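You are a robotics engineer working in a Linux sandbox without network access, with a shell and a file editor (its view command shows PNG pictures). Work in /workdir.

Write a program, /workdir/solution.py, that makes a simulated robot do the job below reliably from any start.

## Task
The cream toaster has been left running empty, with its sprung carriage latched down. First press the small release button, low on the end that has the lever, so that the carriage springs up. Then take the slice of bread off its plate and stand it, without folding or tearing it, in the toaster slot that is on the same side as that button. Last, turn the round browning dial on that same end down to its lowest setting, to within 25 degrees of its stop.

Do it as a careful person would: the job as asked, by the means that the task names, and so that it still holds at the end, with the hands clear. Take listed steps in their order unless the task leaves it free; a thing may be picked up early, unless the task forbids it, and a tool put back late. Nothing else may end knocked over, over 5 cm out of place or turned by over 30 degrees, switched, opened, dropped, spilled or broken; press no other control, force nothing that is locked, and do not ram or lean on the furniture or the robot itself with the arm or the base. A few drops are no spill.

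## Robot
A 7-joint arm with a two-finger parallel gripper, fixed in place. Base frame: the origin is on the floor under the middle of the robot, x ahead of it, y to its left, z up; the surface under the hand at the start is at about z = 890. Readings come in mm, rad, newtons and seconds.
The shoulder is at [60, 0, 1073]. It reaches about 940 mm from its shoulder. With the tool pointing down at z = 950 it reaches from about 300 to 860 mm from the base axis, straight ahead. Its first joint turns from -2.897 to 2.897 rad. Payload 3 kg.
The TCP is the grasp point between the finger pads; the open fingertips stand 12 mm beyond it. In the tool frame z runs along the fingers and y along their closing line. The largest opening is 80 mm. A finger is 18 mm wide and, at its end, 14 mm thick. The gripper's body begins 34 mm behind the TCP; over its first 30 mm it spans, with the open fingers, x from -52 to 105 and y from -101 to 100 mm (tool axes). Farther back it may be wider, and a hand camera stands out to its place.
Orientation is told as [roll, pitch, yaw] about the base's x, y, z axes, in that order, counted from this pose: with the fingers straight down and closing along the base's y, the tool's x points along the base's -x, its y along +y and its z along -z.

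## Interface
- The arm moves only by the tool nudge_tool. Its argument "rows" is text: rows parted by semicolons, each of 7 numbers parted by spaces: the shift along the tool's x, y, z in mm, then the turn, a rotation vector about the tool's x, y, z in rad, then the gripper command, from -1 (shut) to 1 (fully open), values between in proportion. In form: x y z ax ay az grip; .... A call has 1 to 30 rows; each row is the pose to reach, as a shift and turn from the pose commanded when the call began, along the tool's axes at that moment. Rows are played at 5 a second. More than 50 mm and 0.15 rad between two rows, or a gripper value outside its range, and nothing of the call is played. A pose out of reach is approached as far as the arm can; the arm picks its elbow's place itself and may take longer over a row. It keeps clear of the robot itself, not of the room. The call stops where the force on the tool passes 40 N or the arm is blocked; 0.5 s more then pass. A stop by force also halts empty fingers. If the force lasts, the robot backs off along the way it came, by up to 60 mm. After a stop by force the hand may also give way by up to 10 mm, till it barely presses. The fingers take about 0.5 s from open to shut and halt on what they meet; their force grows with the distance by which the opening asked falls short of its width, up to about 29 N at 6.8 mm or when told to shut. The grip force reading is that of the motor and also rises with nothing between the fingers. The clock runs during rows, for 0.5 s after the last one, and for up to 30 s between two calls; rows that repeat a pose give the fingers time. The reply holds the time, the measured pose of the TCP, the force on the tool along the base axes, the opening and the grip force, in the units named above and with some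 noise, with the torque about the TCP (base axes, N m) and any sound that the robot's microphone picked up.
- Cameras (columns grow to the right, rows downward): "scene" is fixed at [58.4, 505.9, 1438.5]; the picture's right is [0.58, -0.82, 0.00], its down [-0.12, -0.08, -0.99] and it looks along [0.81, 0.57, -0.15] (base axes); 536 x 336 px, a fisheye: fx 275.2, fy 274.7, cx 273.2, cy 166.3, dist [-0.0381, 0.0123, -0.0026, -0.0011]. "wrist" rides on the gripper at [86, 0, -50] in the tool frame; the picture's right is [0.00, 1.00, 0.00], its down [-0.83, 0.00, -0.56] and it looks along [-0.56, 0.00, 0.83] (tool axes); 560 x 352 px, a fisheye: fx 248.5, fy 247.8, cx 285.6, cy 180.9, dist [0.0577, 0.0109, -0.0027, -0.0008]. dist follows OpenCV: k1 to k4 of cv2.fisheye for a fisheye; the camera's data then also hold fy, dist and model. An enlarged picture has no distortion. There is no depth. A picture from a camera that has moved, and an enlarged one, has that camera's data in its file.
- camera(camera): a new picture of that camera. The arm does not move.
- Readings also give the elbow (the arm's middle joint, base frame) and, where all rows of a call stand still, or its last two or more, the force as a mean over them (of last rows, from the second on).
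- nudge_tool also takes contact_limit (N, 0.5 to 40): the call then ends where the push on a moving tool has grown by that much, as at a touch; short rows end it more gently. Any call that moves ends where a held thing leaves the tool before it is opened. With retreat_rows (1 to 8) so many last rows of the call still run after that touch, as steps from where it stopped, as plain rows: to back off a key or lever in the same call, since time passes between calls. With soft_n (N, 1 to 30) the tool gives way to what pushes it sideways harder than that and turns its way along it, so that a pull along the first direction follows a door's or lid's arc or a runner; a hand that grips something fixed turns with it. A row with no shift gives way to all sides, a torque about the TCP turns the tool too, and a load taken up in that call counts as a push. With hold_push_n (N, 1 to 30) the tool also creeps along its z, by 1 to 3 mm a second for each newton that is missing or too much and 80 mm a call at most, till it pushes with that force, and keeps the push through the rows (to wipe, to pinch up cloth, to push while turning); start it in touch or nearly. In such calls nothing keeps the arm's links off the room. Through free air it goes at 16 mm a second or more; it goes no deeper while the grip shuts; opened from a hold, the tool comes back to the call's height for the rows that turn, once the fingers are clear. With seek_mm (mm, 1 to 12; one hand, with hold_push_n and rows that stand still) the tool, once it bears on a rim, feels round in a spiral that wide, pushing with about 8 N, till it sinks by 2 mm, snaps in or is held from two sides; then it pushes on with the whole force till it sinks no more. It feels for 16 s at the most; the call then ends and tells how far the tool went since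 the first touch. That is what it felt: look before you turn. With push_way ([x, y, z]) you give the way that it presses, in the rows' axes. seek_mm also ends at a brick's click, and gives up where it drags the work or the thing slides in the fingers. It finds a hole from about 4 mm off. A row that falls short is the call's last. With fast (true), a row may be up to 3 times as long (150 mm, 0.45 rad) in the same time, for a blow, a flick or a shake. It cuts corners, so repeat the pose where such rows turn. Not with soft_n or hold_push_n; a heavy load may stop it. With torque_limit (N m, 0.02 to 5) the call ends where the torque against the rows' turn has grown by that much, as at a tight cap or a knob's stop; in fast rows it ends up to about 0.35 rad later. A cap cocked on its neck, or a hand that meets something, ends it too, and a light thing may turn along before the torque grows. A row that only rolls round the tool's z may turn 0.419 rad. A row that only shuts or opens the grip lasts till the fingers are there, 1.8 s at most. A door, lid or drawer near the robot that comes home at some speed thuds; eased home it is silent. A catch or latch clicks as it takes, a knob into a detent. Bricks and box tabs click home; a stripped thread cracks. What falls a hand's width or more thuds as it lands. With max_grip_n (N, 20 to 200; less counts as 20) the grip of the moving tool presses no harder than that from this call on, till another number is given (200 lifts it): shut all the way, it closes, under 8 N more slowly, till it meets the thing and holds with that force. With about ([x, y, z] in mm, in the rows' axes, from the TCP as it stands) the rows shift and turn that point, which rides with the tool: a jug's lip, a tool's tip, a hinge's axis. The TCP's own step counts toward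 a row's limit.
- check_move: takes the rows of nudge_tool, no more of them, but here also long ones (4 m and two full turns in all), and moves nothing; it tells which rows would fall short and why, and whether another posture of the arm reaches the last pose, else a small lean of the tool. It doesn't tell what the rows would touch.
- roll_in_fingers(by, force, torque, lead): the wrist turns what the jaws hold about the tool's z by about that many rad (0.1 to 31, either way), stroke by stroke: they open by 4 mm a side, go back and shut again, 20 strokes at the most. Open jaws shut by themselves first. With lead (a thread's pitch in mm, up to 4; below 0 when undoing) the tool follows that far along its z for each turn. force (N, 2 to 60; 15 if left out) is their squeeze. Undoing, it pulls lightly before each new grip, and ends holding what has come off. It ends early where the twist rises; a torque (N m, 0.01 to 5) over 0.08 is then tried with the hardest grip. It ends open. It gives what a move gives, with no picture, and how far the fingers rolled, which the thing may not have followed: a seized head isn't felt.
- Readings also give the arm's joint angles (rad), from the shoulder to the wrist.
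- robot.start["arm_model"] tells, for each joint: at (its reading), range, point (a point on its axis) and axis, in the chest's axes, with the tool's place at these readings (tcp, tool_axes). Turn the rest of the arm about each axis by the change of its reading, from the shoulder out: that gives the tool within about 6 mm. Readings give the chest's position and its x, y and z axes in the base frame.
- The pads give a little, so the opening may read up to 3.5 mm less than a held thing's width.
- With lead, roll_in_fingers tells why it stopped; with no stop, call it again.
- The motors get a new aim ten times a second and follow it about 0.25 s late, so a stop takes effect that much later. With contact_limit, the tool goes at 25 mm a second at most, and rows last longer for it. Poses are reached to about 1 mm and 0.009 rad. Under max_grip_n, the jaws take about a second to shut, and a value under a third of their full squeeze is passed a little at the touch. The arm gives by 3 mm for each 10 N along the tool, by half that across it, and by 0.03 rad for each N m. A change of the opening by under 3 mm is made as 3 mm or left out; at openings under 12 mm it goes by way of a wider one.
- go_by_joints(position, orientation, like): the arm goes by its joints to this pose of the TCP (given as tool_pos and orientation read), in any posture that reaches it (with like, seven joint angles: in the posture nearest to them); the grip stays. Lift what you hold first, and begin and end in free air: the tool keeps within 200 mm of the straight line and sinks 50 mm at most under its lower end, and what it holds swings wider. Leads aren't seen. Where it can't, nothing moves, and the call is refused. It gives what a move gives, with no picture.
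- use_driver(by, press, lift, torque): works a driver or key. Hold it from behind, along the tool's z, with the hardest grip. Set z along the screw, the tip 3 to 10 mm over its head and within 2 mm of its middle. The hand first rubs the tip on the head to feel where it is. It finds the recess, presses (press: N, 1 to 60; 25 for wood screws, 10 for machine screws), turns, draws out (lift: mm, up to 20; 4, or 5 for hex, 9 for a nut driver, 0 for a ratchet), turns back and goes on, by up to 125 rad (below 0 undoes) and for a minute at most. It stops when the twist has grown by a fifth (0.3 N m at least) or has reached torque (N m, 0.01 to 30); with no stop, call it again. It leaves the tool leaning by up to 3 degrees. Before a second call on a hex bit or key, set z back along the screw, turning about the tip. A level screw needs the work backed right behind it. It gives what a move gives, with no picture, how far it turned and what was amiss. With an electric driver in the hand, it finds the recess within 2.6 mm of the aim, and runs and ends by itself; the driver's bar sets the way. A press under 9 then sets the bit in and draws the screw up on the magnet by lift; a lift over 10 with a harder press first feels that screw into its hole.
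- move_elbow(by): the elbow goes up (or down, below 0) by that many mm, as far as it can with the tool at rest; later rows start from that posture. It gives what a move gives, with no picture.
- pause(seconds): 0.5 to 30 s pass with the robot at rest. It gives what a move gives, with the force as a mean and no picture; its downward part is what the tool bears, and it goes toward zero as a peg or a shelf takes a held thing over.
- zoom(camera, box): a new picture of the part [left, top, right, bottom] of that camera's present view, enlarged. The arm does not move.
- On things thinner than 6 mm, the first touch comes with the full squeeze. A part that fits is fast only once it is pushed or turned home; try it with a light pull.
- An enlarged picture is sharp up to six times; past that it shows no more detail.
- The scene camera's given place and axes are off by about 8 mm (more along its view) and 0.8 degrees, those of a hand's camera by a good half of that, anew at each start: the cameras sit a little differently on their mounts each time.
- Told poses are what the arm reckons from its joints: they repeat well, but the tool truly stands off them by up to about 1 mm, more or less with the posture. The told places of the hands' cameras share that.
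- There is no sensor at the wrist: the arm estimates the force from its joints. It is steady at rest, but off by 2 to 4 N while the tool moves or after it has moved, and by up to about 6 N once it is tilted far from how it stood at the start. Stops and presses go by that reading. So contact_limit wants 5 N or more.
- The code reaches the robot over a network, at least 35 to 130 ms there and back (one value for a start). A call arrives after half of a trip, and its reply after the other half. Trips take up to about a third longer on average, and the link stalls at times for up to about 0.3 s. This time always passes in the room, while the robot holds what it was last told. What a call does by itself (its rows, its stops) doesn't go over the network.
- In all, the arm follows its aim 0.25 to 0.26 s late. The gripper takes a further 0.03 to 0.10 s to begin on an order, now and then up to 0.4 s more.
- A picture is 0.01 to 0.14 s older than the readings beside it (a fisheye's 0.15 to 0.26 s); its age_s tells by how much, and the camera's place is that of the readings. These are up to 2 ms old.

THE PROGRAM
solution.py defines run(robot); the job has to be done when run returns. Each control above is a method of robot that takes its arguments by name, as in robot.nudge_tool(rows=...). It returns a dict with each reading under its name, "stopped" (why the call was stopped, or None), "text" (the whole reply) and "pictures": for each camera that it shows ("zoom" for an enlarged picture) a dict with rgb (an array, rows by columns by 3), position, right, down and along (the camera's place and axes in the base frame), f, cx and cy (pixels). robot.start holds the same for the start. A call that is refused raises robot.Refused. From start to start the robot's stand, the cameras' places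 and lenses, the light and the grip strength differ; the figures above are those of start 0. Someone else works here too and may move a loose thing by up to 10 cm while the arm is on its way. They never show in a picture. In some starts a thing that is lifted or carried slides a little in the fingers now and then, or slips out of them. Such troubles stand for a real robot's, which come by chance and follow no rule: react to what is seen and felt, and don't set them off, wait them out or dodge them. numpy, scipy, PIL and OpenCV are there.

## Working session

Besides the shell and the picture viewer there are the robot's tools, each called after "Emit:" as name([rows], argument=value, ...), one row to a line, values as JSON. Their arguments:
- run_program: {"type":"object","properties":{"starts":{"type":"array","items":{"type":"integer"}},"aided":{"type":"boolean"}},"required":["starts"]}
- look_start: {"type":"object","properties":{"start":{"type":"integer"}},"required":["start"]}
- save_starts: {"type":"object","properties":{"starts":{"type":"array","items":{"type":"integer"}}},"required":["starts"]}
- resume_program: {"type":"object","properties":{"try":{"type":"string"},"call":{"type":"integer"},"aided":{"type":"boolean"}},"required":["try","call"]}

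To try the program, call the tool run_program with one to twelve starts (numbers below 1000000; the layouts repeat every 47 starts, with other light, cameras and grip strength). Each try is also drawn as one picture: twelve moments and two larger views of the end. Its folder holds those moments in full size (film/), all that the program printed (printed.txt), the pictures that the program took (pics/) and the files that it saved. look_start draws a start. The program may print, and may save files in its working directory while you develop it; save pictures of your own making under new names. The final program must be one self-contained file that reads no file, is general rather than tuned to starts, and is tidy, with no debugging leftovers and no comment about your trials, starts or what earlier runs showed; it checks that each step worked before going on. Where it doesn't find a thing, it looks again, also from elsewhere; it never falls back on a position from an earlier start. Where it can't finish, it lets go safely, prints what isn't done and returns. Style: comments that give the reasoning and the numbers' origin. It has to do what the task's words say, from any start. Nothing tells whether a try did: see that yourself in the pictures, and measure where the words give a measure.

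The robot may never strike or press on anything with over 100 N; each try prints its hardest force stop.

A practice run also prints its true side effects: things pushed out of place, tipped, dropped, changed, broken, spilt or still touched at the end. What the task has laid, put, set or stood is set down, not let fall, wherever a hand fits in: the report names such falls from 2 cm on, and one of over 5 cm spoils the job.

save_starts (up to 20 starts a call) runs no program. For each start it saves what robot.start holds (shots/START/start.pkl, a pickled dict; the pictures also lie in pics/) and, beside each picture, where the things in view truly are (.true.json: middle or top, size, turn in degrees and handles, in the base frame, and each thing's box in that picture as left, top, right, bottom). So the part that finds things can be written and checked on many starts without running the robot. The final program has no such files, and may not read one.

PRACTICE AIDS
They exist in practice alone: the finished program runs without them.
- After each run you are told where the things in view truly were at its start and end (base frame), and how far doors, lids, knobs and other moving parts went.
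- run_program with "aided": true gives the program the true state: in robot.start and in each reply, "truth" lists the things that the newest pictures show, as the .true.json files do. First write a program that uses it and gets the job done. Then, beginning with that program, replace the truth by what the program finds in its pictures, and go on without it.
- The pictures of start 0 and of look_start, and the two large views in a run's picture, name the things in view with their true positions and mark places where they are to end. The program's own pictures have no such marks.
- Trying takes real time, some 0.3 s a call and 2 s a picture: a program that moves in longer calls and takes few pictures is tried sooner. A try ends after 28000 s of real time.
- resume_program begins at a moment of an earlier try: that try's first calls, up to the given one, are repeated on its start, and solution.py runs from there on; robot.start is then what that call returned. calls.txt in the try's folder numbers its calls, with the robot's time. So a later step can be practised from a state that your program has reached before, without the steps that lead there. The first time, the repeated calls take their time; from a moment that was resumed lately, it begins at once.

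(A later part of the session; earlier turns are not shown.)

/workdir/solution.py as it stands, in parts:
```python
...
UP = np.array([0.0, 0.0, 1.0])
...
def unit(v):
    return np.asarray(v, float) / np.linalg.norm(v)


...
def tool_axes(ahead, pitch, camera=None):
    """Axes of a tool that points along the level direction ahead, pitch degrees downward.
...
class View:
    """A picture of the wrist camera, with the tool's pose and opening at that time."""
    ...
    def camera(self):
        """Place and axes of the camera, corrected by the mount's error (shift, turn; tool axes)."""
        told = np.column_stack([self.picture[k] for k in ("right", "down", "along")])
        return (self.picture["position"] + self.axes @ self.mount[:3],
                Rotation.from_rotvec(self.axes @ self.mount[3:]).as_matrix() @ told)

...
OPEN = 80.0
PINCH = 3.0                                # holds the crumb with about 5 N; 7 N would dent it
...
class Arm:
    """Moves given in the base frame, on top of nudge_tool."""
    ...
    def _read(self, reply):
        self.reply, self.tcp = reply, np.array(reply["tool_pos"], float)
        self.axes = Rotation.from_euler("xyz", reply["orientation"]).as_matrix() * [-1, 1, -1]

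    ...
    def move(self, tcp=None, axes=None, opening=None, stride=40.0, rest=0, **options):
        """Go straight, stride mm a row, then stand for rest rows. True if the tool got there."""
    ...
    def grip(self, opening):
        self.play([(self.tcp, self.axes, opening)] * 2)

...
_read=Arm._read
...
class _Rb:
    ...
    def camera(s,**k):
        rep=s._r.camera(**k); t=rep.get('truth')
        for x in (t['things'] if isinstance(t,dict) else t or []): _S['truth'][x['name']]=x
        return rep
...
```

Emit:
run_program(starts=[19,20,21,22,24,25,1000,2001,30002,400003])

```text
start 19: the program ran to its end; ended at 153 s after 114 calls; force stops 0; side effects: none; picture: runs/019_start19/film.png
truly, at the start (base frame, mm): toaster cancel button middle [272.0, 527.0, 928.0], slid to -0.0 (shut 0.0, open 2.0); slice of bread middle [403.0, 204.0, 903.0]; toaster browning dial middle [312.0, 482.0, 928.0], turned to 100.0 degrees (shut 0.0, open 250.0); dish paste tub middle [-7.0, 629.0, 908.0], turned -45.0 degrees
truly, at the end (base frame, mm): toaster cancel button middle [273.0, 527.0, 928.0], slid to -0.0 (shut 0.0, open 2.0); slice of bread middle [349.0, 609.0, 1060.0]; toaster browning dial middle [313.0, 482.0, 928.0], turned to 0.2 degrees (shut 0.0, open 250.0); toaster lever middle [369.0, 581.0, 1016.0], slid to -0.0 (shut 0.0, open 76.0); toaster middle [390.0, 603.0, 985.0], turned -45.0 degrees; side plate middle [403.0, 205.0, 900.0], turned -45.0 degrees; dish paste tub middle [-7.0, 629.0, 908.0], turned -45.0 degrees; kettle switch middle [220.0, 747.0, 928.0], turned to 0.0 degrees (shut 0.0, open 14.0); lid middle [650.0, 481.0, 1100.0], turned -45.0 degrees
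truly, parts that move: toaster cancel button slides from 0 (shut) to 2 (open) mm: -0 at the start, -0 to 0.6 on the way, -0 at the end; toaster browning dial turns from 0 (shut) to 250 (open) degrees: 100 at the start, 0.2 to 100 on the way, 0.2 at the end; toaster lever slides from 0 (shut) to 76 (open) mm: 75.2 at the start, -0 to 75.2 on the way, -0 at the end; kettle lid turns from 0 (shut) to 82 (open) degrees: -0 at the start, -0 to -0 on the way, -0 at the end; kettle switch turns from 0 (shut) to 14 (open) degrees: 0 at the start, 0 to 0 on the way, 0 at the end; top drawer slides from 0 (shut) to 380 (open) mm: 0 at the start, 0 to 0 on the way, 0 at the end; hood light switch turns from -9 (shut) to 9 (open) degrees: 9 at the start, 9 to 9 on the way, 9 at the end; worktop light switch turns from -9 (shut) to 9 (open) degrees: 9 at the start, 9 to 9 on the way, 9 at the end

start 20: the program ran to its end; ended at 165 s after 112 calls; force stops 0; side effects: none; picture: runs/019_start20/film.png
truly, at the start (base frame, mm): toaster cancel button middle [378.0, 492.0, 928.0], slid to -0.0 (shut 0.0, open 2.0); slice of bread middle [509.0, 169.0, 903.0]; toaster browning dial middle [418.0, 447.0, 928.0], turned to 100.0 degrees (shut 0.0, open 250.0); toaster middle [496.0, 567.0, 985.0], turned -45.0 degrees; toaster lever middle [474.0, 545.0, 941.0], slid to 75.2 (shut 0.0, open 76.0); side plate middle [509.0, 170.0, 900.0], turned -45.0 degrees; lid middle [757.0, 445.0, 1100.0], turned -45.0 degrees
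truly, at the end (base frame, mm): toaster cancel button middle [379.0, 490.0, 928.0], slid to -0.0 (shut 0.0, open 2.0); slice of bread middle [456.0, 574.0, 1060.0]; left toaster slot top [477.0, 586.0, 1010.0], turned 45.0 degrees; toaster browning dial middle [419.0, 446.0, 928.0], turned to 0.0 degrees (shut 0.0, open 250.0); toaster lever middle [475.0, 545.0, 1016.0], slid to -0.0 (shut 0.0, open 76.0); toaster middle [497.0, 567.0, 985.0], turned -45.0 degrees; side plate middle [509.0, 170.0, 900.0], turned -45.0 degrees; dish paste tub middle [99.0, 594.0, 908.0], turned -45.0 degrees; kettle switch middle [326.0, 711.0, 928.0], turned to 0.0 degrees (shut 0.0, open 14.0); lid middle [757.0, 445.0, 1100.0], turned -45.0 degrees; sandwich pack cover middle [722.0, 277.0, 939.0], turned -51.0 degrees
truly, parts that move: toaster cancel button slides from 0 (shut) to 2 (open) mm: -0 at the start, -0 to 1.6 on the way, -0 at the end; toaster browning dial turns from 0 (shut) to 250 (open) degrees: 100 at the start, 0 to 100 on the way, 0 at the end; toaster lever slides from 0 (shut) to 76 (open) mm: 75.2 at the start, -0 to 75.4 on the way, -0 at the end; kettle lid turns from 0 (shut) to 82 (open) degrees: -0 at the start, -0 to -0 on the way, -0 at the end; kettle switch turns from 0 (shut) to 14 (open) degrees: 0 at the start, 0 to 0 on the way, 0 at the end; top drawer slides from 0 (shut) to 380 (open) mm: 0 at the start, 0 to 0 on the way, 0 at the end; worktop light switch turns from -9 (shut) to 9 (open) degrees: 9 at the start, 9 to 9 on the way, 9 at the end; spray bottle trigger turns from 0 (shut) to 20 (open) degrees: -0 at the start, -0 to -0 on the way, -0 at the end

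start 21: the program ran to its end; ended at 151 s after 112 calls; force stops 0; side effects: none; picture: runs/019_start21/film.png
truly, at the start (base frame, mm): toaster cancel button middle [378.0, 562.0, 928.0], slid to -0.0 (shut 0.0, open 2.0); slice of bread middle [509.0, 240.0, 903.0]; left toaster slot top [476.0, 658.0, 935.0], turned 45.0 degrees; toaster browning dial middle [418.0, 517.0, 928.0], turned to 100.0 degrees (shut 0.0, open 250.0); dish paste tub middle [99.0, 665.0, 908.0], turned -45.0 degrees; kettle switch middle [326.0, 782.0, 928.0], turned to 0.0 degrees (shut 0.0, open 14.0); toaster lever middle [474.0, 616.0, 941.0], slid to 75.2 (shut 0.0, open 76.0); toaster middle [496.0, 638.0, 985.0], turned -45.0 degrees; kettle lid middle [357.0, 888.0, 1105.0], turned to -0.0 degrees (shut 0.0, open 82.0)
truly, at the end (base frame, mm): toaster cancel button middle [379.0, 562.0, 928.0], slid to -0.0 (shut 0.0, open 2.0); slice of bread middle [456.0, 646.0, 1060.0]; left toaster slot top [476.0, 657.0, 1010.0], turned 45.0 degrees; toaster browning dial middle [419.0, 517.0, 928.0], turned to 0.0 degrees (shut 0.0, open 250.0); toaster lever middle [474.0, 616.0, 1016.0], slid to -0.0 (shut 0.0, open 76.0); toaster middle [496.0, 638.0, 985.0], turned -45.0 degrees; side plate middle [509.0, 241.0, 900.0], turned -45.0 degrees; dish paste tub middle [99.0, 665.0, 908.0], turned -45.0 degrees; lid middle [756.0, 516.0, 1100.0], turned -45.0 degrees; kettle switch middle [326.0, 782.0, 928.0], turned to 0.0 degrees (shut 0.0, open 14.0)
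truly, parts that move: toaster cancel button slides from 0 (shut) to 2 (open) mm: -0 at the start, -0 to 0.7 on the way, -0 at the end; toaster browning dial turns from 0 (shut) to 250 (open) degrees: 100 at the start, -0 to 100 on the way, 0 at the end; kettle switch turns from 0 (shut) to 14 (open) degrees: 0 at the start, 0 to 0 on the way, 0 at the end; toaster lever slides from 0 (shut) to 76 (open) mm: 75.2 at the start, -0 to 75.2 on the way, -0 at the end; kettle lid turns from 0 (shut) to 82 (open) degrees: -0 at the start, -0 to -0 on the way, -0 at the end; top drawer slides from 0 (shut) to 380 (open) mm: 0 at the start, 0 to 0 on the way, 0 at the end; worktop light switch turns from -9 (shut) to 9 (open) degrees: 9 at the start, 9 to 9 on the way, 9 at the end; spray bottle trigger turns from 0 (shut) to 20 (open) degrees: -0 at the start, -0 to -0 on the way, -0 at the end

start 22: the program ran to its end; ended at 159 s after 114 calls; force stops 0; side effects: none; picture: runs/019_start22/film.png
truly, at the start (base frame, mm): slice of bread middle [438.0, 240.0, 903.0]; toaster browning dial middle [347.0, 517.0, 928.0], turned to 100.0 degrees (shut 0.0, open 250.0); dish paste tub middle [28.0, 665.0, 908.0], turned -45.0 degrees
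truly, at the end (base frame, mm): toaster cancel button middle [307.0, 563.0, 928.0], slid to -0.0 (shut 0.0, open 2.0); slice of bread middle [385.0, 647.0, 1060.0]; toaster browning dial middle [347.0, 518.0, 928.0], turned to 0.0 degrees (shut 0.0, open 250.0); toaster lever middle [403.0, 616.0, 1016.0], slid to -0.0 (shut 0.0, open 76.0); toaster middle [425.0, 638.0, 985.0], turned -45.0 degrees; side plate middle [438.0, 241.0, 900.0], turned -45.0 degrees; dish paste tub middle [28.0, 665.0, 908.0], turned -45.0 degrees; kettle switch middle [255.0, 782.0, 928.0], turned to 0.0 degrees (shut 0.0, open 14.0); lid middle [686.0, 516.0, 1100.0], turned -45.0 degrees
truly, parts that move: toaster browning dial turns from 0 (shut) to 250 (open) degrees: 100 at the start, 0 to 100.2 on the way, 0 at the end; toaster cancel button slides from 0 (shut) to 2 (open) mm: -0 at the start, -0 to 0.8 on the way, -0 at the end; toaster lever slides from 0 (shut) to 76 (open) mm: 75.2 at the start, -0 to 75.4 on the way, -0 at the end; kettle lid turns from 0 (shut) to 82 (open) degrees: -0 at the start, -0 to -0 on the way, -0 at the end; kettle switch turns from 0 (shut) to 14 (open) degrees: 0 at the start, 0 to 0 on the way, 0 at the end; top drawer slides from 0 (shut) to 380 (open) mm: 0 at the start, 0 to 0 on the way, 0 at the end; worktop light switch turns from -9 (shut) to 9 (open) degrees: 9 at the start, 9 to 9 on the way, 9 at the end; spray bottle trigger turns from 0 (shut) to 20 (open) degrees: -0 at the start, -0 to -0 on the way, -0 at the end

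start 24: the program ran to its end; ended at 155 s after 113 calls; force stops 0; side effects: none; picture: runs/019_start24/film.png
truly, at the start (base frame, mm): toaster cancel button middle [343.0, 598.0, 928.0], slid to -0.0 (shut 0.0, open 2.0); slice of bread middle [473.0, 275.0, 903.0]; toaster browning dial middle [383.0, 553.0, 928.0], turned to 100.0 degrees (shut 0.0, open 250.0); toaster lever middle [439.0, 651.0, 941.0], slid to 75.2 (shut 0.0, open 76.0); toaster middle [461.0, 673.0, 985.0], turned -45.0 degrees; dish paste tub middle [63.0, 700.0, 908.0], turned -45.0 degrees; kettle switch middle [290.0, 817.0, 928.0], turned to 0.0 degrees (shut 0.0, open 14.0); side plate middle [474.0, 276.0, 900.0], turned -45.0 degrees; kettle lid middle [322.0, 923.0, 1105.0], turned to -0.0 degrees (shut 0.0, open 82.0)
truly, at the end (base frame, mm): toaster cancel button middle [342.0, 599.0, 928.0], slid to -0.0 (shut 0.0, open 2.0); slice of bread middle [420.0, 682.0, 1060.0]; toaster browning dial middle [382.0, 554.0, 928.0], turned to 0.0 degrees (shut 0.0, open 250.0); toaster lever middle [438.0, 652.0, 1016.0], slid to -0.0 (shut 0.0, open 76.0); toaster middle [461.0, 674.0, 985.0], turned -45.0 degrees; side plate middle [474.0, 276.0, 900.0], turned -45.0 degrees; dish paste tub middle [63.0, 700.0, 908.0], turned -45.0 degrees; kettle switch middle [290.0, 817.0, 928.0], turned to 0.0 degrees (shut 0.0, open 14.0); lid middle [721.0, 552.0, 1100.0], turned -45.0 degrees
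truly, parts that move: toaster cancel button slides from 0 (shut) to 2 (open) mm: -0 at the start, -0 to 0.9 on the way, -0 at the end; toaster browning dial turns from 0 (shut) to 250 (open) degrees: 100 at the start, 0 to 100 on the way, 0 at the end; toaster lever slides from 0 (shut) to 76 (open) mm: 75.2 at the start, -0 to 75.4 on the way, -0 at the end; kettle switch turns from 0 (shut) to 14 (open) degrees: 0 at the start, 0 to 0 on the way, 0 at the end; kettle lid turns from 0 (shut) to 82 (open) degrees: -0 at the start, -0 to -0 on the way, -0 at the end; top drawer slides from 0 (shut) to 380 (open) mm: 0 at the start, 0 to 0 on the way, 0 at the end; worktop light switch turns from -9 (shut) to 9 (open) degrees: 9 at the start, 9 to 9 on the way, 9 at the end; hood light switch turns from -9 (shut) to 9 (open) degrees: 9 at the start, 9 to 9 on the way, 9 at the end

start 25: the program ran to its end; ended at 158 s after 115 calls; force stops 0; side effects: none; picture: runs/019_start25/film.png
truly, at the start (base frame, mm): slice of bread middle [403.0, 204.0, 903.0]; left toaster slot top [371.0, 622.0, 935.0], turned 45.0 degrees; toaster browning dial middle [312.0, 482.0, 928.0], turned to 100.0 degrees (shut 0.0, open 250.0); lid middle [651.0, 481.0, 1100.0], turned -45.0 degrees; sandwich pack cover middle [616.0, 312.0, 939.0], turned -51.0 degrees; side plate middle [403.0, 205.0, 900.0], turned -45.0 degrees; ham sandwich middle [618.0, 315.0, 916.0]; sandwich pack middle [619.0, 315.0, 894.0], turned -51.0 degrees; sandwich pack cover middle [691.0, 230.0, 939.0], turned -37.0 degrees; still water bottle middle [651.0, 481.0, 996.0], turned -45.0 degrees; cheese sandwich middle [693.0, 233.0, 915.0]; sandwich pack middle [693.0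, 233.0, 894.0], turned -37.0 degrees; toaster middle [390.0, 602.0, 985.0], turned -45.0 degrees; toaster lever middle [368.0, 581.0, 941.0], slid to 75.2 (shut 0.0, open 76.0); tumbler middle [750.0, 410.0, 936.0], turned -45.0 degrees; spray bottle trigger middle [674.0, 627.0, 1115.0], turned to -0.0 degrees (shut 0.0, open 20.0)
truly, at the end (base frame, mm): toaster cancel button middle [273.0, 526.0, 928.0], slid to -0.0 (shut 0.0, open 2.0); slice of bread middle [349.0, 608.0, 1060.0]; toaster browning dial middle [313.0, 481.0, 928.0], turned to 0.0 degrees (shut 0.0, open 250.0); toaster lever middle [369.0, 580.0, 1016.0], slid to -0.0 (shut 0.0, open 76.0); toaster middle [391.0, 602.0, 985.0], turned -45.0 degrees; side plate middle [403.0, 205.0, 900.0], turned -45.0 degrees; dish paste tub middle [-7.0, 629.0, 908.0], turned -45.0 degrees; kettle switch middle [220.0, 747.0, 928.0], turned to 0.0 degrees (shut 0.0, open 14.0); lid middle [651.0, 481.0, 1100.0], turned -45.0 degrees
truly, parts that move: toaster browning dial turns from 0 (shut) to 250 (open) degrees: 100 at the start, -0 to 100 on the way, 0 at the end; toaster lever slides from 0 (shut) to 76 (open) mm: 75.2 at the start, -0 to 75.2 on the way, -0 at the end; spray bottle trigger turns from 0 (shut) to 20 (open) degrees: -0 at the start, -0 to -0 on the way, -0 at the end; toaster cancel button slides from 0 (shut) to 2 (open) mm: -0 at the start, -0 to 0.6 on the way, -0 at the end; kettle switch turns from 0 (shut) to 14 (open) degrees: 0 at the start, 0 to 0 on the way, 0 at the end; kettle lid turns from 0 (shut) to 82 (open) degrees: -0 at the start, -0 to -0 on the way, -0 at the end; top drawer slides from 0 (shut) to 380 (open) mm: 0 at the start, 0 to 0 on the way, 0 at the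 end; worktop light switch turns from -9 (shut) to 9 (open) degrees: 9 at the start, 9 to 9 on the way, 9 at the end

start 1000: the program ran to its end; ended at 159 s after 112 calls; force stops 0; side effects: none; picture: runs/019_start1000/film.png
truly, at the start (base frame, mm): toaster cancel button middle [272.0, 527.0, 928.0], slid to -0.0 (shut 0.0, open 2.0); slice of bread middle [403.0, 204.0, 903.0]; left toaster slot top [370.0, 622.0, 935.0], turned 45.0 degrees; toaster browning dial middle [312.0, 482.0, 928.0], turned to 100.0 degrees (shut 0.0, open 250.0); side plate middle [403.0, 205.0, 900.0], turned -45.0 degrees; sandwich pack cover middle [615.0, 312.0, 939.0], turned -51.0 degrees; toaster lever middle [368.0, 581.0, 941.0], slid to 75.2 (shut 0.0, open 76.0); toaster middle [390.0, 603.0, 985.0], turned -45.0 degrees; lid middle [650.0, 481.0, 1100.0], turned -45.0 degrees
truly, at the end (base frame, mm): toaster cancel button middle [272.0, 527.0, 928.0], slid to -0.0 (shut 0.0, open 2.0); slice of bread middle [349.0, 611.0, 1060.0]; toaster browning dial middle [312.0, 482.0, 928.0], turned to 0.0 degrees (shut 0.0, open 250.0); toaster lever middle [368.0, 581.0, 1016.0], slid to -0.0 (shut 0.0, open 76.0); toaster middle [390.0, 603.0, 985.0], turned -45.0 degrees; side plate middle [403.0, 205.0, 900.0], turned -45.0 degrees; dish paste tub middle [-7.0, 629.0, 908.0], turned -45.0 degrees; kettle switch middle [220.0, 747.0, 928.0], turned to 0.0 degrees (shut 0.0, open 14.0); lid middle [650.0, 481.0, 1100.0], turned -45.0 degrees
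truly, parts that move: toaster cancel button slides from 0 (shut) to 2 (open) mm: -0 at the start, -0 to 1.5 on the way, -0 at the end; toaster browning dial turns from 0 (shut) to 250 (open) degrees: 100 at the start, 0 to 100 on the way, 0 at the end; toaster lever slides from 0 (shut) to 76 (open) mm: 75.2 at the start, -0 to 75.4 on the way, -0 at the end; kettle lid turns from 0 (shut) to 82 (open) degrees: -0 at the start, -0 to -0 on the way, -0 at the end; kettle switch turns from 0 (shut) to 14 (open) degrees: 0 at the start, 0 to 0 on the way, 0 at the end; top drawer slides from 0 (shut) to 380 (open) mm: 0 at the start, 0 to 0 on the way, 0 at the end; worktop light switch turns from -9 (shut) to 9 (open) degrees: 9 at the start, 9 to 9 on the way, 9 at the end; spray bottle trigger turns from 0 (shut) to 20 (open) degrees: -0 at the start, -0 to -0 on the way, -0 at the end

start 2001: the program ran to its end; ended at 175 s after 120 calls; force stops 0; side effects: none; picture: runs/019_start2001/film.png
truly, at the start (base frame, mm): toaster cancel button middle [378.0, 562.0, 928.0], slid to -0.0 (shut 0.0, open 2.0); slice of bread middle [509.0, 240.0, 903.0]; toaster browning dial middle [418.0, 517.0, 928.0], turned to 100.0 degrees (shut 0.0, open 250.0); side plate middle [509.0, 241.0, 900.0], turned -45.0 degrees
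truly, at the end (base frame, mm): toaster cancel button middle [380.0, 559.0, 928.0], slid to -0.0 (shut 0.0, open 2.0); slice of bread middle [456.0, 642.0, 1060.0]; toaster browning dial middle [421.0, 515.0, 928.0], turned to 0.0 degrees (shut 0.0, open 250.0); toaster lever middle [475.0, 614.0, 1016.0], slid to -0.0 (shut 0.0, open 76.0); toaster middle [497.0, 637.0, 985.0], turned -44.0 degrees; side plate middle [509.0, 241.0, 900.0], turned -45.0 degrees; lid middle [756.0, 516.0, 1100.0], turned -45.0 degrees; kettle switch middle [326.0, 782.0, 928.0], turned to 0.0 degrees (shut 0.0, open 14.0); dish paste tub middle [99.0, 665.0, 908.0], turned -45.0 degrees
truly, parts that move: toaster cancel button slides from 0 (shut) to 2 (open) mm: -0 at the start, -0 to 1.1 on the way, -0 at the end; toaster browning dial turns from 0 (shut) to 250 (open) degrees: 100 at the start, 0 to 100 on the way, 0 at the end; toaster lever slides from 0 (shut) to 76 (open) mm: 75.2 at the start, -0 to 75.4 on the way, -0 at the end; kettle lid turns from 0 (shut) to 82 (open) degrees: -0 at the start, -0 to -0 on the way, -0 at the end; kettle switch turns from 0 (shut) to 14 (open) degrees: 0 at the start, 0 to 0 on the way, 0 at the end; top drawer slides from 0 (shut) to 380 (open) mm: 0 at the start, 0 to 0 on the way, 0 at the end; spray bottle trigger turns from 0 (shut) to 20 (open) degrees: -0 at the start, -0 to -0 on the way, -0 at the end; worktop light switch turns from -9 (shut) to 9 (open) degrees: 9 at the start, 9 to 9 on the way, 9 at the end

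start 30002: the program ran to its end; ended at 158 s after 112 calls; force stops 0; side effects: none; picture: runs/019_start30002/film.png
truly, at the start (base frame, mm): slice of bread middle [438.0, 240.0, 903.0]; toaster browning dial middle [348.0, 517.0, 928.0], turned to 100.0 degrees (shut 0.0, open 250.0); dish paste tub middle [28.0, 665.0, 908.0], turned -45.0 degrees
truly, at the end (base frame, mm): toaster cancel button middle [307.0, 563.0, 928.0], slid to -0.0 (shut 0.0, open 2.0); slice of bread middle [385.0, 644.0, 1060.0]; toaster browning dial middle [347.0, 518.0, 928.0], turned to 0.6 degrees (shut 0.0, open 250.0); toaster lever middle [404.0, 616.0, 1016.0], slid to -0.0 (shut 0.0, open 76.0); toaster middle [426.0, 638.0, 985.0], turned -45.0 degrees; side plate middle [438.0, 240.0, 900.0], turned -45.0 degrees; dish paste tub middle [28.0, 665.0, 908.0], turned -45.0 degrees; kettle switch middle [255.0, 782.0, 928.0], turned to 0.0 degrees (shut 0.0, open 14.0); lid middle [686.0, 516.0, 1100.0], turned -45.0 degrees
truly, parts that move: toaster browning dial turns from 0 (shut) to 250 (open) degrees: 100 at the start, 0.6 to 100 on the way, 0.6 at the end; toaster cancel button slides from 0 (shut) to 2 (open) mm: -0 at the start, -0 to 0.8 on the way, -0 at the end; toaster lever slides from 0 (shut) to 76 (open) mm: 75.2 at the start, -0 to 75.4 on the way, -0 at the end; kettle lid turns from 0 (shut) to 82 (open) degrees: -0 at the start, -0 to -0 on the way, -0 at the end; kettle switch turns from 0 (shut) to 14 (open) degrees: 0 at the start, 0 to 0 on the way, 0 at the end; top drawer slides from 0 (shut) to 380 (open) mm: 0 at the start, 0 to 0 on the way, 0 at the end; worktop light switch turns from -9 (shut) to 9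 (open) degrees: 9 at the start, 9 to 9 on the way, 9 at the end; spray bottle trigger turns from 0 (shut) to 20 (open) degrees: -0 at the start, -0 to -0 on the way, -0 at the end

start 400003: the program ran to its end; ended at 157 s after 113 calls; force stops 0; side effects: none; picture: runs/019_start400003/film.png
truly, at the start (base frame, mm): toaster cancel button middle [378.0, 562.0, 928.0], slid to -0.0 (shut 0.0, open 2.0); slice of bread middle [509.0, 240.0, 903.0]; toaster browning dial middle [418.0, 517.0, 928.0], turned to 100.0 degrees (shut 0.0, open 250.0); dish paste tub middle [99.0, 665.0, 908.0], turned -45.0 degrees; toaster lever middle [474.0, 616.0, 941.0], slid to 75.2 (shut 0.0, open 76.0); toaster middle [496.0, 638.0, 985.0], turned -45.0 degrees; kettle switch middle [326.0, 782.0, 928.0], turned to 0.0 degrees (shut 0.0, open 14.0); kettle lid middle [357.0, 888.0, 1105.0], turned to -0.0 degrees (shut 0.0, open 82.0); kettle middle [377.0, 867.0, 1004.0], turned -45.0 degrees
truly, at the end (base frame, mm): toaster cancel button middle [378.0, 562.0, 928.0], slid to -0.0 (shut 0.0, open 2.0); slice of bread middle [455.0, 646.0, 1060.0]; toaster browning dial middle [418.0, 517.0, 928.0], turned to 0.0 degrees (shut 0.0, open 250.0); toaster lever middle [474.0, 616.0, 1016.0], slid to -0.0 (shut 0.0, open 76.0); toaster middle [496.0, 638.0, 985.0], turned -45.0 degrees; side plate middle [509.0, 241.0, 900.0], turned -45.0 degrees; dish paste tub middle [99.0, 665.0, 908.0], turned -45.0 degrees; kettle switch middle [326.0, 782.0, 928.0], turned to 0.0 degrees (shut 0.0, open 14.0); lid middle [756.0, 516.0, 1100.0], turned -45.0 degrees
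truly, parts that move: toaster cancel button slides from 0 (shut) to 2 (open) mm: -0 at the start, -0 to 1.2 on the way, -0 at the end; toaster browning dial turns from 0 (shut) to 250 (open) degrees: 100 at the start, -0 to 100 on the way, 0 at the end; toaster lever slides from 0 (shut) to 76 (open) mm: 75.2 at the start, -0 to 75.4 on the way, -0 at the end; kettle switch turns from 0 (shut) to 14 (open) degrees: 0 at the start, 0 to 0 on the way, 0 at the end; kettle lid turns from 0 (shut) to 82 (open) degrees: -0 at the start, -0 to -0 on the way, -0 at the end; top drawer slides from 0 (shut) to 380 (open) mm: 0 at the start, 0 to 0 on the way, 0 at the end; worktop light switch turns from -9 (shut) to 9 (open) degrees: 9 at the start, 9 to 9 on the way, 9 at the end; spray bottle trigger turns from 0 (shut) to 20 (open) degrees: -0 at the start, -0 to -0 on the way, -0 at the end
```

```bash
cd /workdir && cat dev/sum.py | head -40; python dev/sum.py 019 | cut -c1-260; echo; cat runs/019_start2001/log.txt | cut -c1-200
```

```text
import sys,glob,re
for d in sorted(glob.glob('/workdir/runs/%s*'%sys.argv[1])):
    try: L=open(d+'/log.txt').read().split('\n')
    except Exception: continue
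    out=[]
    for l in L:
        l=re.sub(r'\s+',' ',l); t=l.split(' ')[0]
        if 'SHORT' in l: out.append('\n   '+l[:130]+'\n  ')
        elif ' ! ' in l and 'click' not in l and 'pop' not in l: out.append('[%s %s]'%(t,re.sub(r'; the commanded.*one|stopped in |\[\] |the held thing | the tool','',l.split('! ')[1])[:90]))
        elif 'pop' in l: out.append('pop')
        elif 'push_slice' in l: out.append('push'+re.findall(r'float64\((\d+)',l)[-1])
        elif 'scoop_slice' in l: out.append('scoop('+l.split(' w ')[1]+')')
        elif 'held_slice' in l: out.append('h'+re.search(r'held_slice (None|\[.*?\])',l).group(1).replace('[ ','['))
        elif 'slice_stands' in l: out.append('stands '+l.split()[2])
        elif 'dial_angle' in l: out.append('dial '+l.split()[2])
        elif ' Slice ' in l: m=re.search(r'q (\S+) \[(\S+), (\S+), .*yaw (\d+) plate (None)?',l); out.append('S%s(%d,%d,%s%s)'%(m[1][1:],float(m[2]),float(m[3]),m[4],' off' if m[5] else ''))
        elif ' Toaster ' in l: m=re.search(r'merit (\S+)',l); out.append('T%.0f'%float(m[1]))
    print(d.split('/')[-1],' '.join(out))
019_start1000 T17 T18 T19 T19 T15 pop T19 S.53(430,-139,58) S.94(428,-140,57) S.94(429,-141,57) push68 S.90(387,-194,51) scoop(3.8 gf 3.0) T21 h[78.5 -7.6] T6 h[78. -7.6] stands True T19 T15 T15 dial 98.0 T20 T15 T15 dial -2.0
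019_start19 T16 T17 T17 T18 T15 pop T18 S.27(429,-137,60) S.68(428,-139,57) S.83(428,-139,57) S.91(429,-140,57) push68 S.79(387,-190,50) scoop(3.6 gf 4.1) T16 h[77. -3.3] T7 h[76.5 -4.1] stands True T18 T16 T16 dial 98.0 T18 T16 T16 dial 2.0
019_start20 T16 T18 T17 T19 T16 pop T18 S.59(477,-238,57) S.86(479,-239,57) S.94(479,-239,57) push68 S.82(435,-293,54) scoop(3.6 gf 3.1) T17 h[76.5 -3.9] T6 h[76.5 -3.9] stands True T19 T16 T16 dial 96.0 T19 T16 T16 dial 2.0 
   164 SHORT [492.6, 16.3, 1180.0] [492.5, 15.5, 1134.9] 0.01 [-1.8, 0.3, 2.9, 2.2, 2.7, -0.6, -2.5]
  
019_start2001 T2 T3 T10 T14 T15 T18 T16 pop T17 S.54(527,-190,57) S.77(529,-190,57) S.90(531,-190,57) push68 S.73(486,-243,56) [109 row 4: left [488.5, -242.7, 995.2] w 4.2 gf 1.6] scoop(3.9 gf 3.4) T12 h[76. -8.1] T7 h[76.5 -8.9] stands True T17 T15 T15 dial 
019_start21 T21 T22 T18 T19 T15 pop T19 S.68(529,-188,57) S.88(529,-190,57) S.87(529,-191,57) push68 S.84(487,-244,57) [86 row 2: left [469.9, -267.4, 950.1] w 3.4 gf 4.3] scoop(3.4 gf 3.8) T20 h[76.5 -3.3] T6 h[76.5 -5.1] stands True T20 T15 T15 dial 102.0 T2
019_start22 T3 T18 T18 T17 T19 T16 pop T19 S.64(479,-137,57) S.86(479,-139,57) S.92(479,-140,57) push68 S.83(437,-191,57) scoop(3.5 gf 3.7) T17 h[75.5 -1.3] T5 h[75.5 -1.3] stands True T19 T16 T16 dial 96.0 T19 T16 T16 dial 4.0
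019_start24 T14 T18 T17 T18 T15 pop T18 S.56(526,-136,57) S.80(529,-137,57) S.92(528,-139,57) push69 S.79(487,-188,50) scoop(4.0 gf 3.6) T16 h[76. -0.7] T6 h[75.5 -1.4] stands True T19 T15 T15 dial 98.0 T19 T16 T16 dial 2.0
019_start25 T19 T20 T18 T20 T15 pop T19 S.42(429,-139,58) S.85(428,-140,57) S.87(429,-141,57) push68 S.83(385,-195,52) h[73. -12.6] scoop(3.8 gf 3.0) T18 h[78.5 -4.7] T6 h[78. -6.2] stands True T20 T16 T16 dial 102.0 T20 T15 T15 dial 2.0
019_start30002 T17 T17 T16 T18 T15 pop T18 S.58(478,-136,57) S.80(479,-140,57) S.93(479,-140,57) push68 S.77(438,-191,50) [91 row 2: left [415.3, -213.9, 950.1] w 3.2 gf 4.5] scoop(3.2 gf 4.3) T14 h[76.5 -6.7] T7 h[77.5 -7.1] stands True T18 T16 T16 dial 100.0
019_start400003 T11 T16 T15 T18 T16 pop T18 S.55(529,-187,57) S.77(529,-189,57) S.88(530,-190,57) push68 S.75(487,-243,52) scoop(4.0 gf 2.9) T15 h[77.5 -5.4] T7 h[77. -6.6] stands True T18 T15 T15 dial 102.0 T18 T15 T15 dial 4.0

2 v01 [293.1, -241.5, 1259.6] w 80.1 gf 0.0 q [0.1, -0.9, 0.0, 2.5, 0.0, 1.3, -0.0]
2     Toaster face [460.1, -170.8] yaw 55.0 hand 1 merit 2.0 c 0.14 
11 v02 [102.2, -366.8, 1259.4] w 80.1 gf 0.0 q [-0.3, -0.9, -0.2, 2.4, -0.2, 1.3, 0.1]
11     Toaster face [115.3, -803.1] yaw 320.2 hand 1 merit 2.7 c 0.15 
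21 v03 [379.4, -30.7, 1260.7] w 80.1 gf 0.0 q [0.4, -0.9, 0.3, 2.4, 0.3, 1.3, -0.1]
21     Toaster face [652.7, 64.0] yaw 41.4 hand 1 merit 10.3 c 0.33 
30 v04 [564.3, 99.5, 1260.2] w 80.1 gf 0.1 q [0.3, -0.3, 0.7, 1.9, 0.1, 1.2, 0.2]
30     Toaster face [660.2, 67.5] yaw 45.1 hand 1 merit 14.5 c 0.39 
33 v05 [509.4, 187.7, 1180.6] w 80.1 gf 0.1 q [0.3, -0.3, 0.9, 2.0, 0.1, 1.3, 1.1]
38 v06 [510.6, 7.7, 1180.2] w 80.1 gf 0.1 q [0.5, -0.3, 0.3, 2.1, 0.2, 1.3, -0.8]
42 v07 [510.6, 97.1, 1089.7] w 80.1 gf 0.2 q [0.4, -0.5, 0.7, 2.5, 0.3, 0.6, 0.1]
42     calibrate [-1.7 -1.5 -4.6] [-7.6 -4.5  0.7] 0.22142136489892175
42     Toaster face [667.7, 68.8] yaw 46.2 hand 1 merit 14.7 c 0.67 
45 v08 [536.8, 95.9, 1030.4] w 80.1 gf 0.1 q [0.2, -0.3, 0.9, 2.6, 0.2, 0.2, 0.1]
45     Toaster face [668.5, 69.4] yaw 47.7 hand 1 merit 17.6 c 0.78 
45     carriage_is_up False
48 v09 [612.7, 96.4, 958.6] w 80.1 gf 0.1 q [-1.3, -0.3, 2.3, 2.5, -0.2, -0.2, 0.4]
48     Toaster face [671.7, 70.0] yaw 47.7 hand 1 merit 15.6 c 0.81 
57   ! ['heard: pop, click'] None [648.8, 133.1, 932.9] w 0.0 gf 25.8
61 v10 [537.9, 94.0, 1029.9] w 80.1 gf 0.1 q [0.3, -0.3, 0.8, 2.6, 0.2, 0.2, 0.1]
61     Toaster face [666.8, 68.3] yaw 45.3 hand 1 merit 17.1 c 0.76 
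61     carriage_is_up True
65 v11 [374.6, 65.2, 1259.4] w 80.1 gf 0.1 q [0.6, -0.9, 0.3, 2.4, 0.3, 1.3, -0.2]
65     Slice q 0.54 [527.9, -190.1, 910.2] yaw 57 plate [530.8, -191.9]  
69 v12 [520.1, -185.6, 1070.1] w 80.1 gf 0.0 q [0.2, -0.2, 0.3, 2.2, 0.1, 1.0, 0.0]
69     Slice q 0.77 [529.3, -190.8, 909.8] yaw 57 plate [529.9, -191.3]  
74 v13 [546.3, -170.1, 1000.1] w 80.1 gf 0.1 q [0.3, 0.0, 0.3, 2.3, -0.0, 0.9, -1.1]
74     Slice q 0.90 [531.4, -190.8, 909.7] yaw 57 plate [531.4, -190.2]  
84     push_slice done None [array([ 0.1, -1. ,  0. ]), np.float64(68.89)] w 80.1 gf 0.0
87 v14 [480.9, -252.9, 1069.5] w 80.1 gf 0.0 q [0.2, -0.2, 0.2, 2.3, 0.0, 1.0, -1.4]
87     Slice q 0.73 [486.9, -243.7, 921.0] yaw 56 plate [530.9, -190.1]  
94 v15 [440.6, -299.7, 1017.9] w 80.1 gf 0.0 q [-0.0, -0.0, -0.1, 2.4, 0.9, 1.2, -0.7]
109   ! [] stopped in row 4: the held thing left the tool; the commanded pose is now the measured one [488.5, -242.7, 995.2] w 4.2 gf 1.6
112     scoop_slice done None [array([523.2, 103.1,   0. ])] w 3.9 gf 3.4
116 v16 [577.4, -32.1, 1260.5] w 3.9 gf 3.0 q [0.4, -0.2, 0.4, 1.9, 0.1, 1.2, -0.1]
116     Toaster face [666.0, 67.7] yaw 45.7 hand 1 merit 11.7 c 0.35 
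120 v17 [779.8, 130.4, 1233.4] w 3.9 gf 2.8 q [0.6, 0.3, 0.5, 1.5, -0.5, 0.8, 0.5]
120     held_slice [76.  -8.1] 
120     Toaster face [664.7, 67.3] yaw 45.7 hand 1 merit 6.6 c 0.51 
125 v18 [780.5, 129.4, 1167.0] w 3.9 gf 3.4 q [0.6, 0.4, 0.5, 1.6, -0.5, 0.6, 0.6]
125     held_slice [76.5 -8.9] 
130     insert_slice done None [] w 33.9 gf 0.1
135 v19 [716.7, -72.1, 1229.4] w 79.5 gf 0.0 q [0.2, 0.3, 0.6, 1.4, 0.1, 1.3, -1.0]
135     slice_stands True 
139 v20 [534.9, 96.8, 1030.7] w 79.5 gf 0.0 q [0.1, -0.4, 1.0, 2.6, 0.5, 0.3, -0.0]
139     Toaster face [668.3, 68.3] yaw 47.0 hand 1 merit 17.3 c 0.76 
142 v21 [613.7, 65.8, 957.8] w 79.5 gf 0.1 q [-1.5, -0.2, 2.4, 2.5, 0.0, -0.2, 0.2]
142     Toaster face [673.0, 69.8] yaw 47.0 hand 1 merit 15.1 c 0.82 
142     Toaster face [673.0, 69.8] yaw 47.0 hand 1 merit 15.1 c 0.82 
142     dial_angle 96.0 
157   ! ['heard: click'] None [650.8, 67.8, 930.5] w 23.1 gf 19.9
165   ! ['heard: click'] None [650.3, 69.0, 930.9] w 39.6 gf 0.1
169 v22 [537.3, 93.0, 1030.1] w 79.5 gf 0.0 q [-1.4, 0.2, 2.4, 2.6, -0.8, 0.3, 0.8]
169     Toaster face [672.2, 66.6] yaw 48.1 hand 1 merit 18.0 c 0.79 
172 v23 [617.9, 63.0, 958.9] w 79.5 gf 0.1 q [-1.4, -0.3, 2.2, 2.4, -1.0, -0.2, 1.1]
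172     Toaster face [670.9, 67.0] yaw 48.1 hand 1 merit 14.8 c 0.80 
172     Toaster face [670.9, 67.0] yaw 48.1 hand 1 merit 14.8 c 0.80 
172     dial_angle 2.0 
```

```bash
cd /workdir; ls runs | head -80; cat dev/ed.py; sed -n 1,60p dev/off.py
```

```text
002_start1
005_start35
006_start23
007_start23
008_start23
009_start23
010_start23
011_start23
012_start23
013_start0
013_start1
013_start2
014_start3
014_start4
015_start3
015_start4
016_start3
017_start5
017_start6
017_start7
017_start8
018_start10
018_start11
018_start12
018_start13
018_start14
018_start15
018_start16
018_start17
018_start18
018_start9
019_start1000
019_start19
019_start20
019_start2001
019_start21
019_start22
019_start24
019_start25
019_start30002
019_start400003
def ed(f,*pairs):
    p='/workdir/src/'+f; s=open(p).read()
    for a,b in zip(pairs[::2],pairs[1::2]):
        assert s.count(a)==1,(s.count(a),a); s=s.replace(a,b)
    open(p,'w').write(s)
def between(f,a,b,new):
    p='/workdir/src/'+f; s=open(p).read(); i=s.index(a); j=len(s) if b is None else s.index(b,i+1); open(p,'w').write(s[:i]+new+s[j:])
import glob,pickle,time,sys
src=''.join(open(f).read() for f in sorted(glob.glob('/workdir/src/*.py')))
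exec(compile(src,'src','exec'))
np.set_printoptions(precision=2,suppress=True,linewidth=200)
U=unit([1,1,0]); V=unit([-1,1,0])
def uvz(p): p=np.asarray(p,float); return np.stack([p@U,p@V,p[...,2]],-1)
def load(run,n,mount):
    d=pickle.load(open(f'/workdir/runs/{run}/{n}.pkl','rb')); v=View(d['pic'],d['p'],d['R'],d.get('w',80),mount); v.truth=d['truth']; return v
def rgbat(v,pts):
    px=v.pixels(pts).astype(np.float32); return cv2.remap(v.picture['rgb'],px,None,cv2.INTER_LINEAR)
def show(ims,cols,name='a',gamma=.7):
    h=max(i.shape[0] for i in ims); w=max(i.shape[1] for i in ims); S=np.zeros((h*((len(ims)+cols-1)//cols),w*cols,3),np.uint8)
    for k,i in enumerate(ims):
        if i.ndim==2: i=np.dstack([i]*3)
        S[h*(k//cols):h*(k//cols)+i.shape[0],w*(k%cols):w*(k%cols)+i.shape[1]]=i
    cv2.imwrite(f'/workdir/view/{name}.png',(255*(S[:,:,::-1]/255.)**gamma).astype(np.uint8))
def lv(run,n):
    d=pickle.load(open(f'/workdir/runs/{run}/v{int(n):02d}.pkl','rb')); v=View(d['pic'],d['p'],d['R'],d['w'],d['mount']); v.truth=d['truth']; return v
```

View /workdir/runs/019_start2001/film.png

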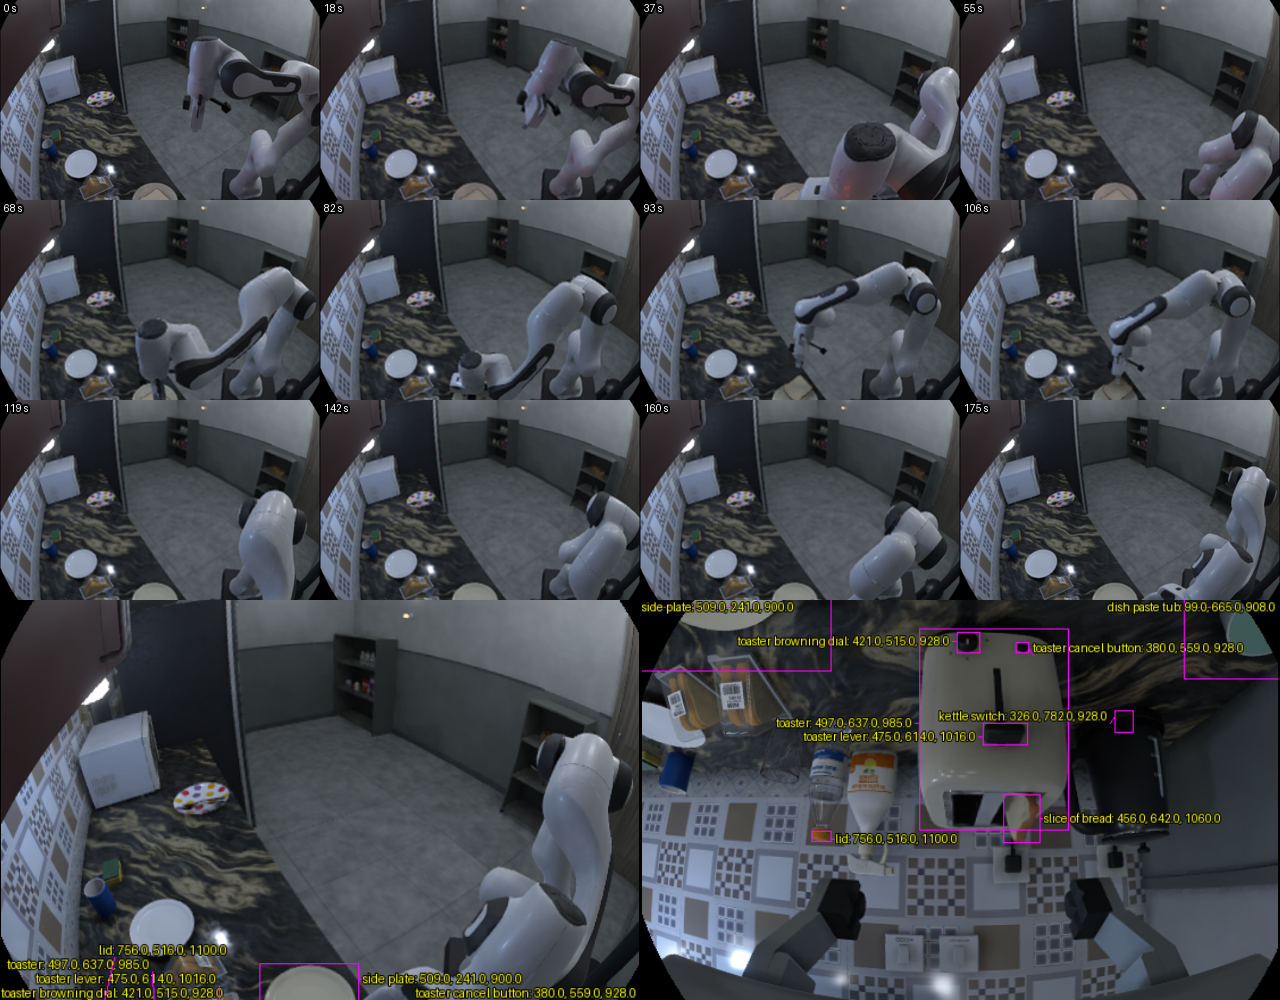

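```bash
cd /workdir
cut -c1-150 runs/019_start21/calls.txt | sed -n 40,90p; cut -c1-170 runs/019_start21/log.txt | sed -n 18,40p
```

```text
40 50.2 s camera
41 53.4 s nudge_tool
42 54.4 s pause
43 54.5 s camera
44 55.8 s nudge_tool
45 57.5 s nudge_tool
46 62.3 s nudge_tool
47 63.0 s nudge_tool
48 64.2 s nudge_tool
49 65.3 s nudge_tool
50 66.3 s nudge_tool
51 67.3 s pause
52 67.4 s camera
53 71.1 s nudge_tool
54 73.3 s nudge_tool
55 74.3 s pause
56 74.4 s camera
57 75.8 s nudge_tool
58 77.3 s nudge_tool
59 79.9 s nudge_tool
60 81.9 s nudge_tool
61 82.9 s nudge_tool
62 84.5 s nudge_tool
63 85.5 s nudge_tool
64 86.5 s nudge_tool
65 87.9 s nudge_tool
66 89.5 s nudge_tool
67 90.6 s nudge_tool
68 92.6 s nudge_tool
69 93.6 s pause
70 93.7 s camera
71 96.8 s nudge_tool
72 97.8 s pause
73 97.9 s camera
74 99.1 s nudge_tool
75 100.7 s nudge_tool
76 101.7 s pause
77 101.8 s camera
78 104.2 s nudge_tool
79 105.7 s nudge_tool
80 107.3 s nudge_tool
81 108.2 s nudge_tool
82 110.8 s nudge_tool
83 111.8 s pause
84 111.8 s camera
85 114.2 s nudge_tool
86 115.3 s pause
87 115.3 s camera
88 117.0 s nudge_tool
89 118.0 s pause
90 118.1 s camera
42     carriage_is_up True
46 v09 [373.2, 69.0, 1259.0] w 79.6 gf 0.0 q [1.4, -0.9, -0.2, 2.4, -0.2, 1.3, 0.4]
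46     Slice q 0.68 [529.3, -188.7, 910.0] yaw 57 plate [530.6, -190.5]  
50 v10 [520.1, -185.1, 1069.8] w 79.6 gf 0.1 q [1.2, -0.2, -0.7, 2.2, -0.2, 1.1, 0.2]
50     Slice q 0.88 [529.6, -190.5, 909.9] yaw 57 plate [530.8, -190.8]  
54 v11 [544.9, -169.6, 1000.2] w 79.6 gf 0.0 q [1.3, 0.0, -0.8, 2.3, 0.0, 0.9, -1.2]
54     Slice q 0.87 [529.6, -191.2, 909.5] yaw 57 plate [530.4, -190.4]  
64     push_slice done None [array([ 0.1, -1. ,  0. ]), np.float64(68.32)] w 79.6 gf 0.1
67 v12 [481.3, -252.0, 1069.6] w 79.6 gf 0.0 q [1.3, -0.3, -0.9, 2.3, -0.3, 1.1, -1.2]
67     Slice q 0.84 [487.6, -244.3, 920.9] yaw 57 plate [530.5, -190.5]  
74 v13 [442.2, -302.3, 1018.2] w 79.6 gf 0.1 q [1.4, -0.3, -1.4, 2.4, 0.7, 1.0, -0.5]
86   ! [] stopped in row 2: the held thing left the tool; the commanded pose is now the measured one [469.9, -267.4, 950.1] w 3.4 gf 4.3
90     scoop_slice done None [array([526. , 103.3,   0. ])] w 3.4 gf 3.8
94 v14 [583.4, -33.9, 1259.7] w 3.1 gf 4.1 q [1.4, -0.2, -0.5, 1.9, -0.2, 1.2, 0.1]
94     Toaster face [667.4, 69.6] yaw 45.0 hand 1 merit 20.2 c 0.51 
98 v15 [782.0, 131.5, 1234.1] w 3.1 gf 3.8 q [1.5, 0.3, -0.5, 1.5, 0.0, 0.7, 0.2]
98     held_slice [76.5 -3.3] 
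98     Toaster face [660.6, 70.6] yaw 45.0 hand 1 merit 5.8 c 0.46 
102 v16 [782.7, 130.2, 1168.5] w 3.1 gf 3.8 q [1.5, 0.4, -0.5, 1.6, 0.0, 0.5, 0.2]
102     held_slice [76.5 -5.1] 
107     insert_slice done None [] w 34.2 gf 0.1
112 v17 [717.4, -69.9, 1230.8] w 79.8 gf 0.1 q [1.1, 0.3, -0.5, 1.4, 0.5, 1.4, -1.2]
112     slice_stands True 
```

```bash
cd /workdir && cat > dev/xhead.py <<'E'
import pickle
np.set_printoptions(precision=1, suppress=True, linewidth=200)
U=unit([1,1,0]); V=unit([-1,1,0])
def uv(p): p=np.asarray(p,float); return np.stack([p@U,p@V,p[...,2]],-1).round(1)
def P(u,v,z): return u*U+v*V+z*UP
_n=[0]
def snap(arm,tag=''):
    arm._read(arm.robot.pause(seconds=0.5)); rep=arm.robot.camera(camera='wrist'); t=rep.get('truth'); t=t['things'] if isinstance(t,dict) else t or []
    T={x['name']:x for x in t}; _n[0]+=1
    pickle.dump(dict(pic=rep['pictures']['wrist'],p=arm.tcp,R=arm.axes,w=arm.reply['grip_width'],truth=T,mount=arm.mount.copy()),open('v%02d.pkl'%_n[0],'wb'))
    s=T.get('slice of bread'); print('v%02d'%_n[0],tag,uv(arm.tcp),'w',arm.reply['grip_width'],'gf',arm.reply['grip_force'],'F',arm.reply['force'],None if not s else (uv(s['centre']),uv(s['corners']).round().tolist()))
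    v=View(rep['pictures']['wrist'],arm.tcp,arm.axes,arm.reply['grip_width'],arm.mount); v.truth=T; return v
E
cat > /tmp/x.py <<'E'
def run(robot):
    arm=Arm(robot); arm.opening=PINCH
    arm.grip(20); r=robot.pause(seconds=2); print(r['text'][-300:]); arm._read(r)
    arm.move(P(520,-40,1150),tool_axes(U,85),OPEN); snap(arm)
E
cat src/[1-6]*.py dev/xhead.py /tmp/x.py > solution.py
```

```text
(no output)
```

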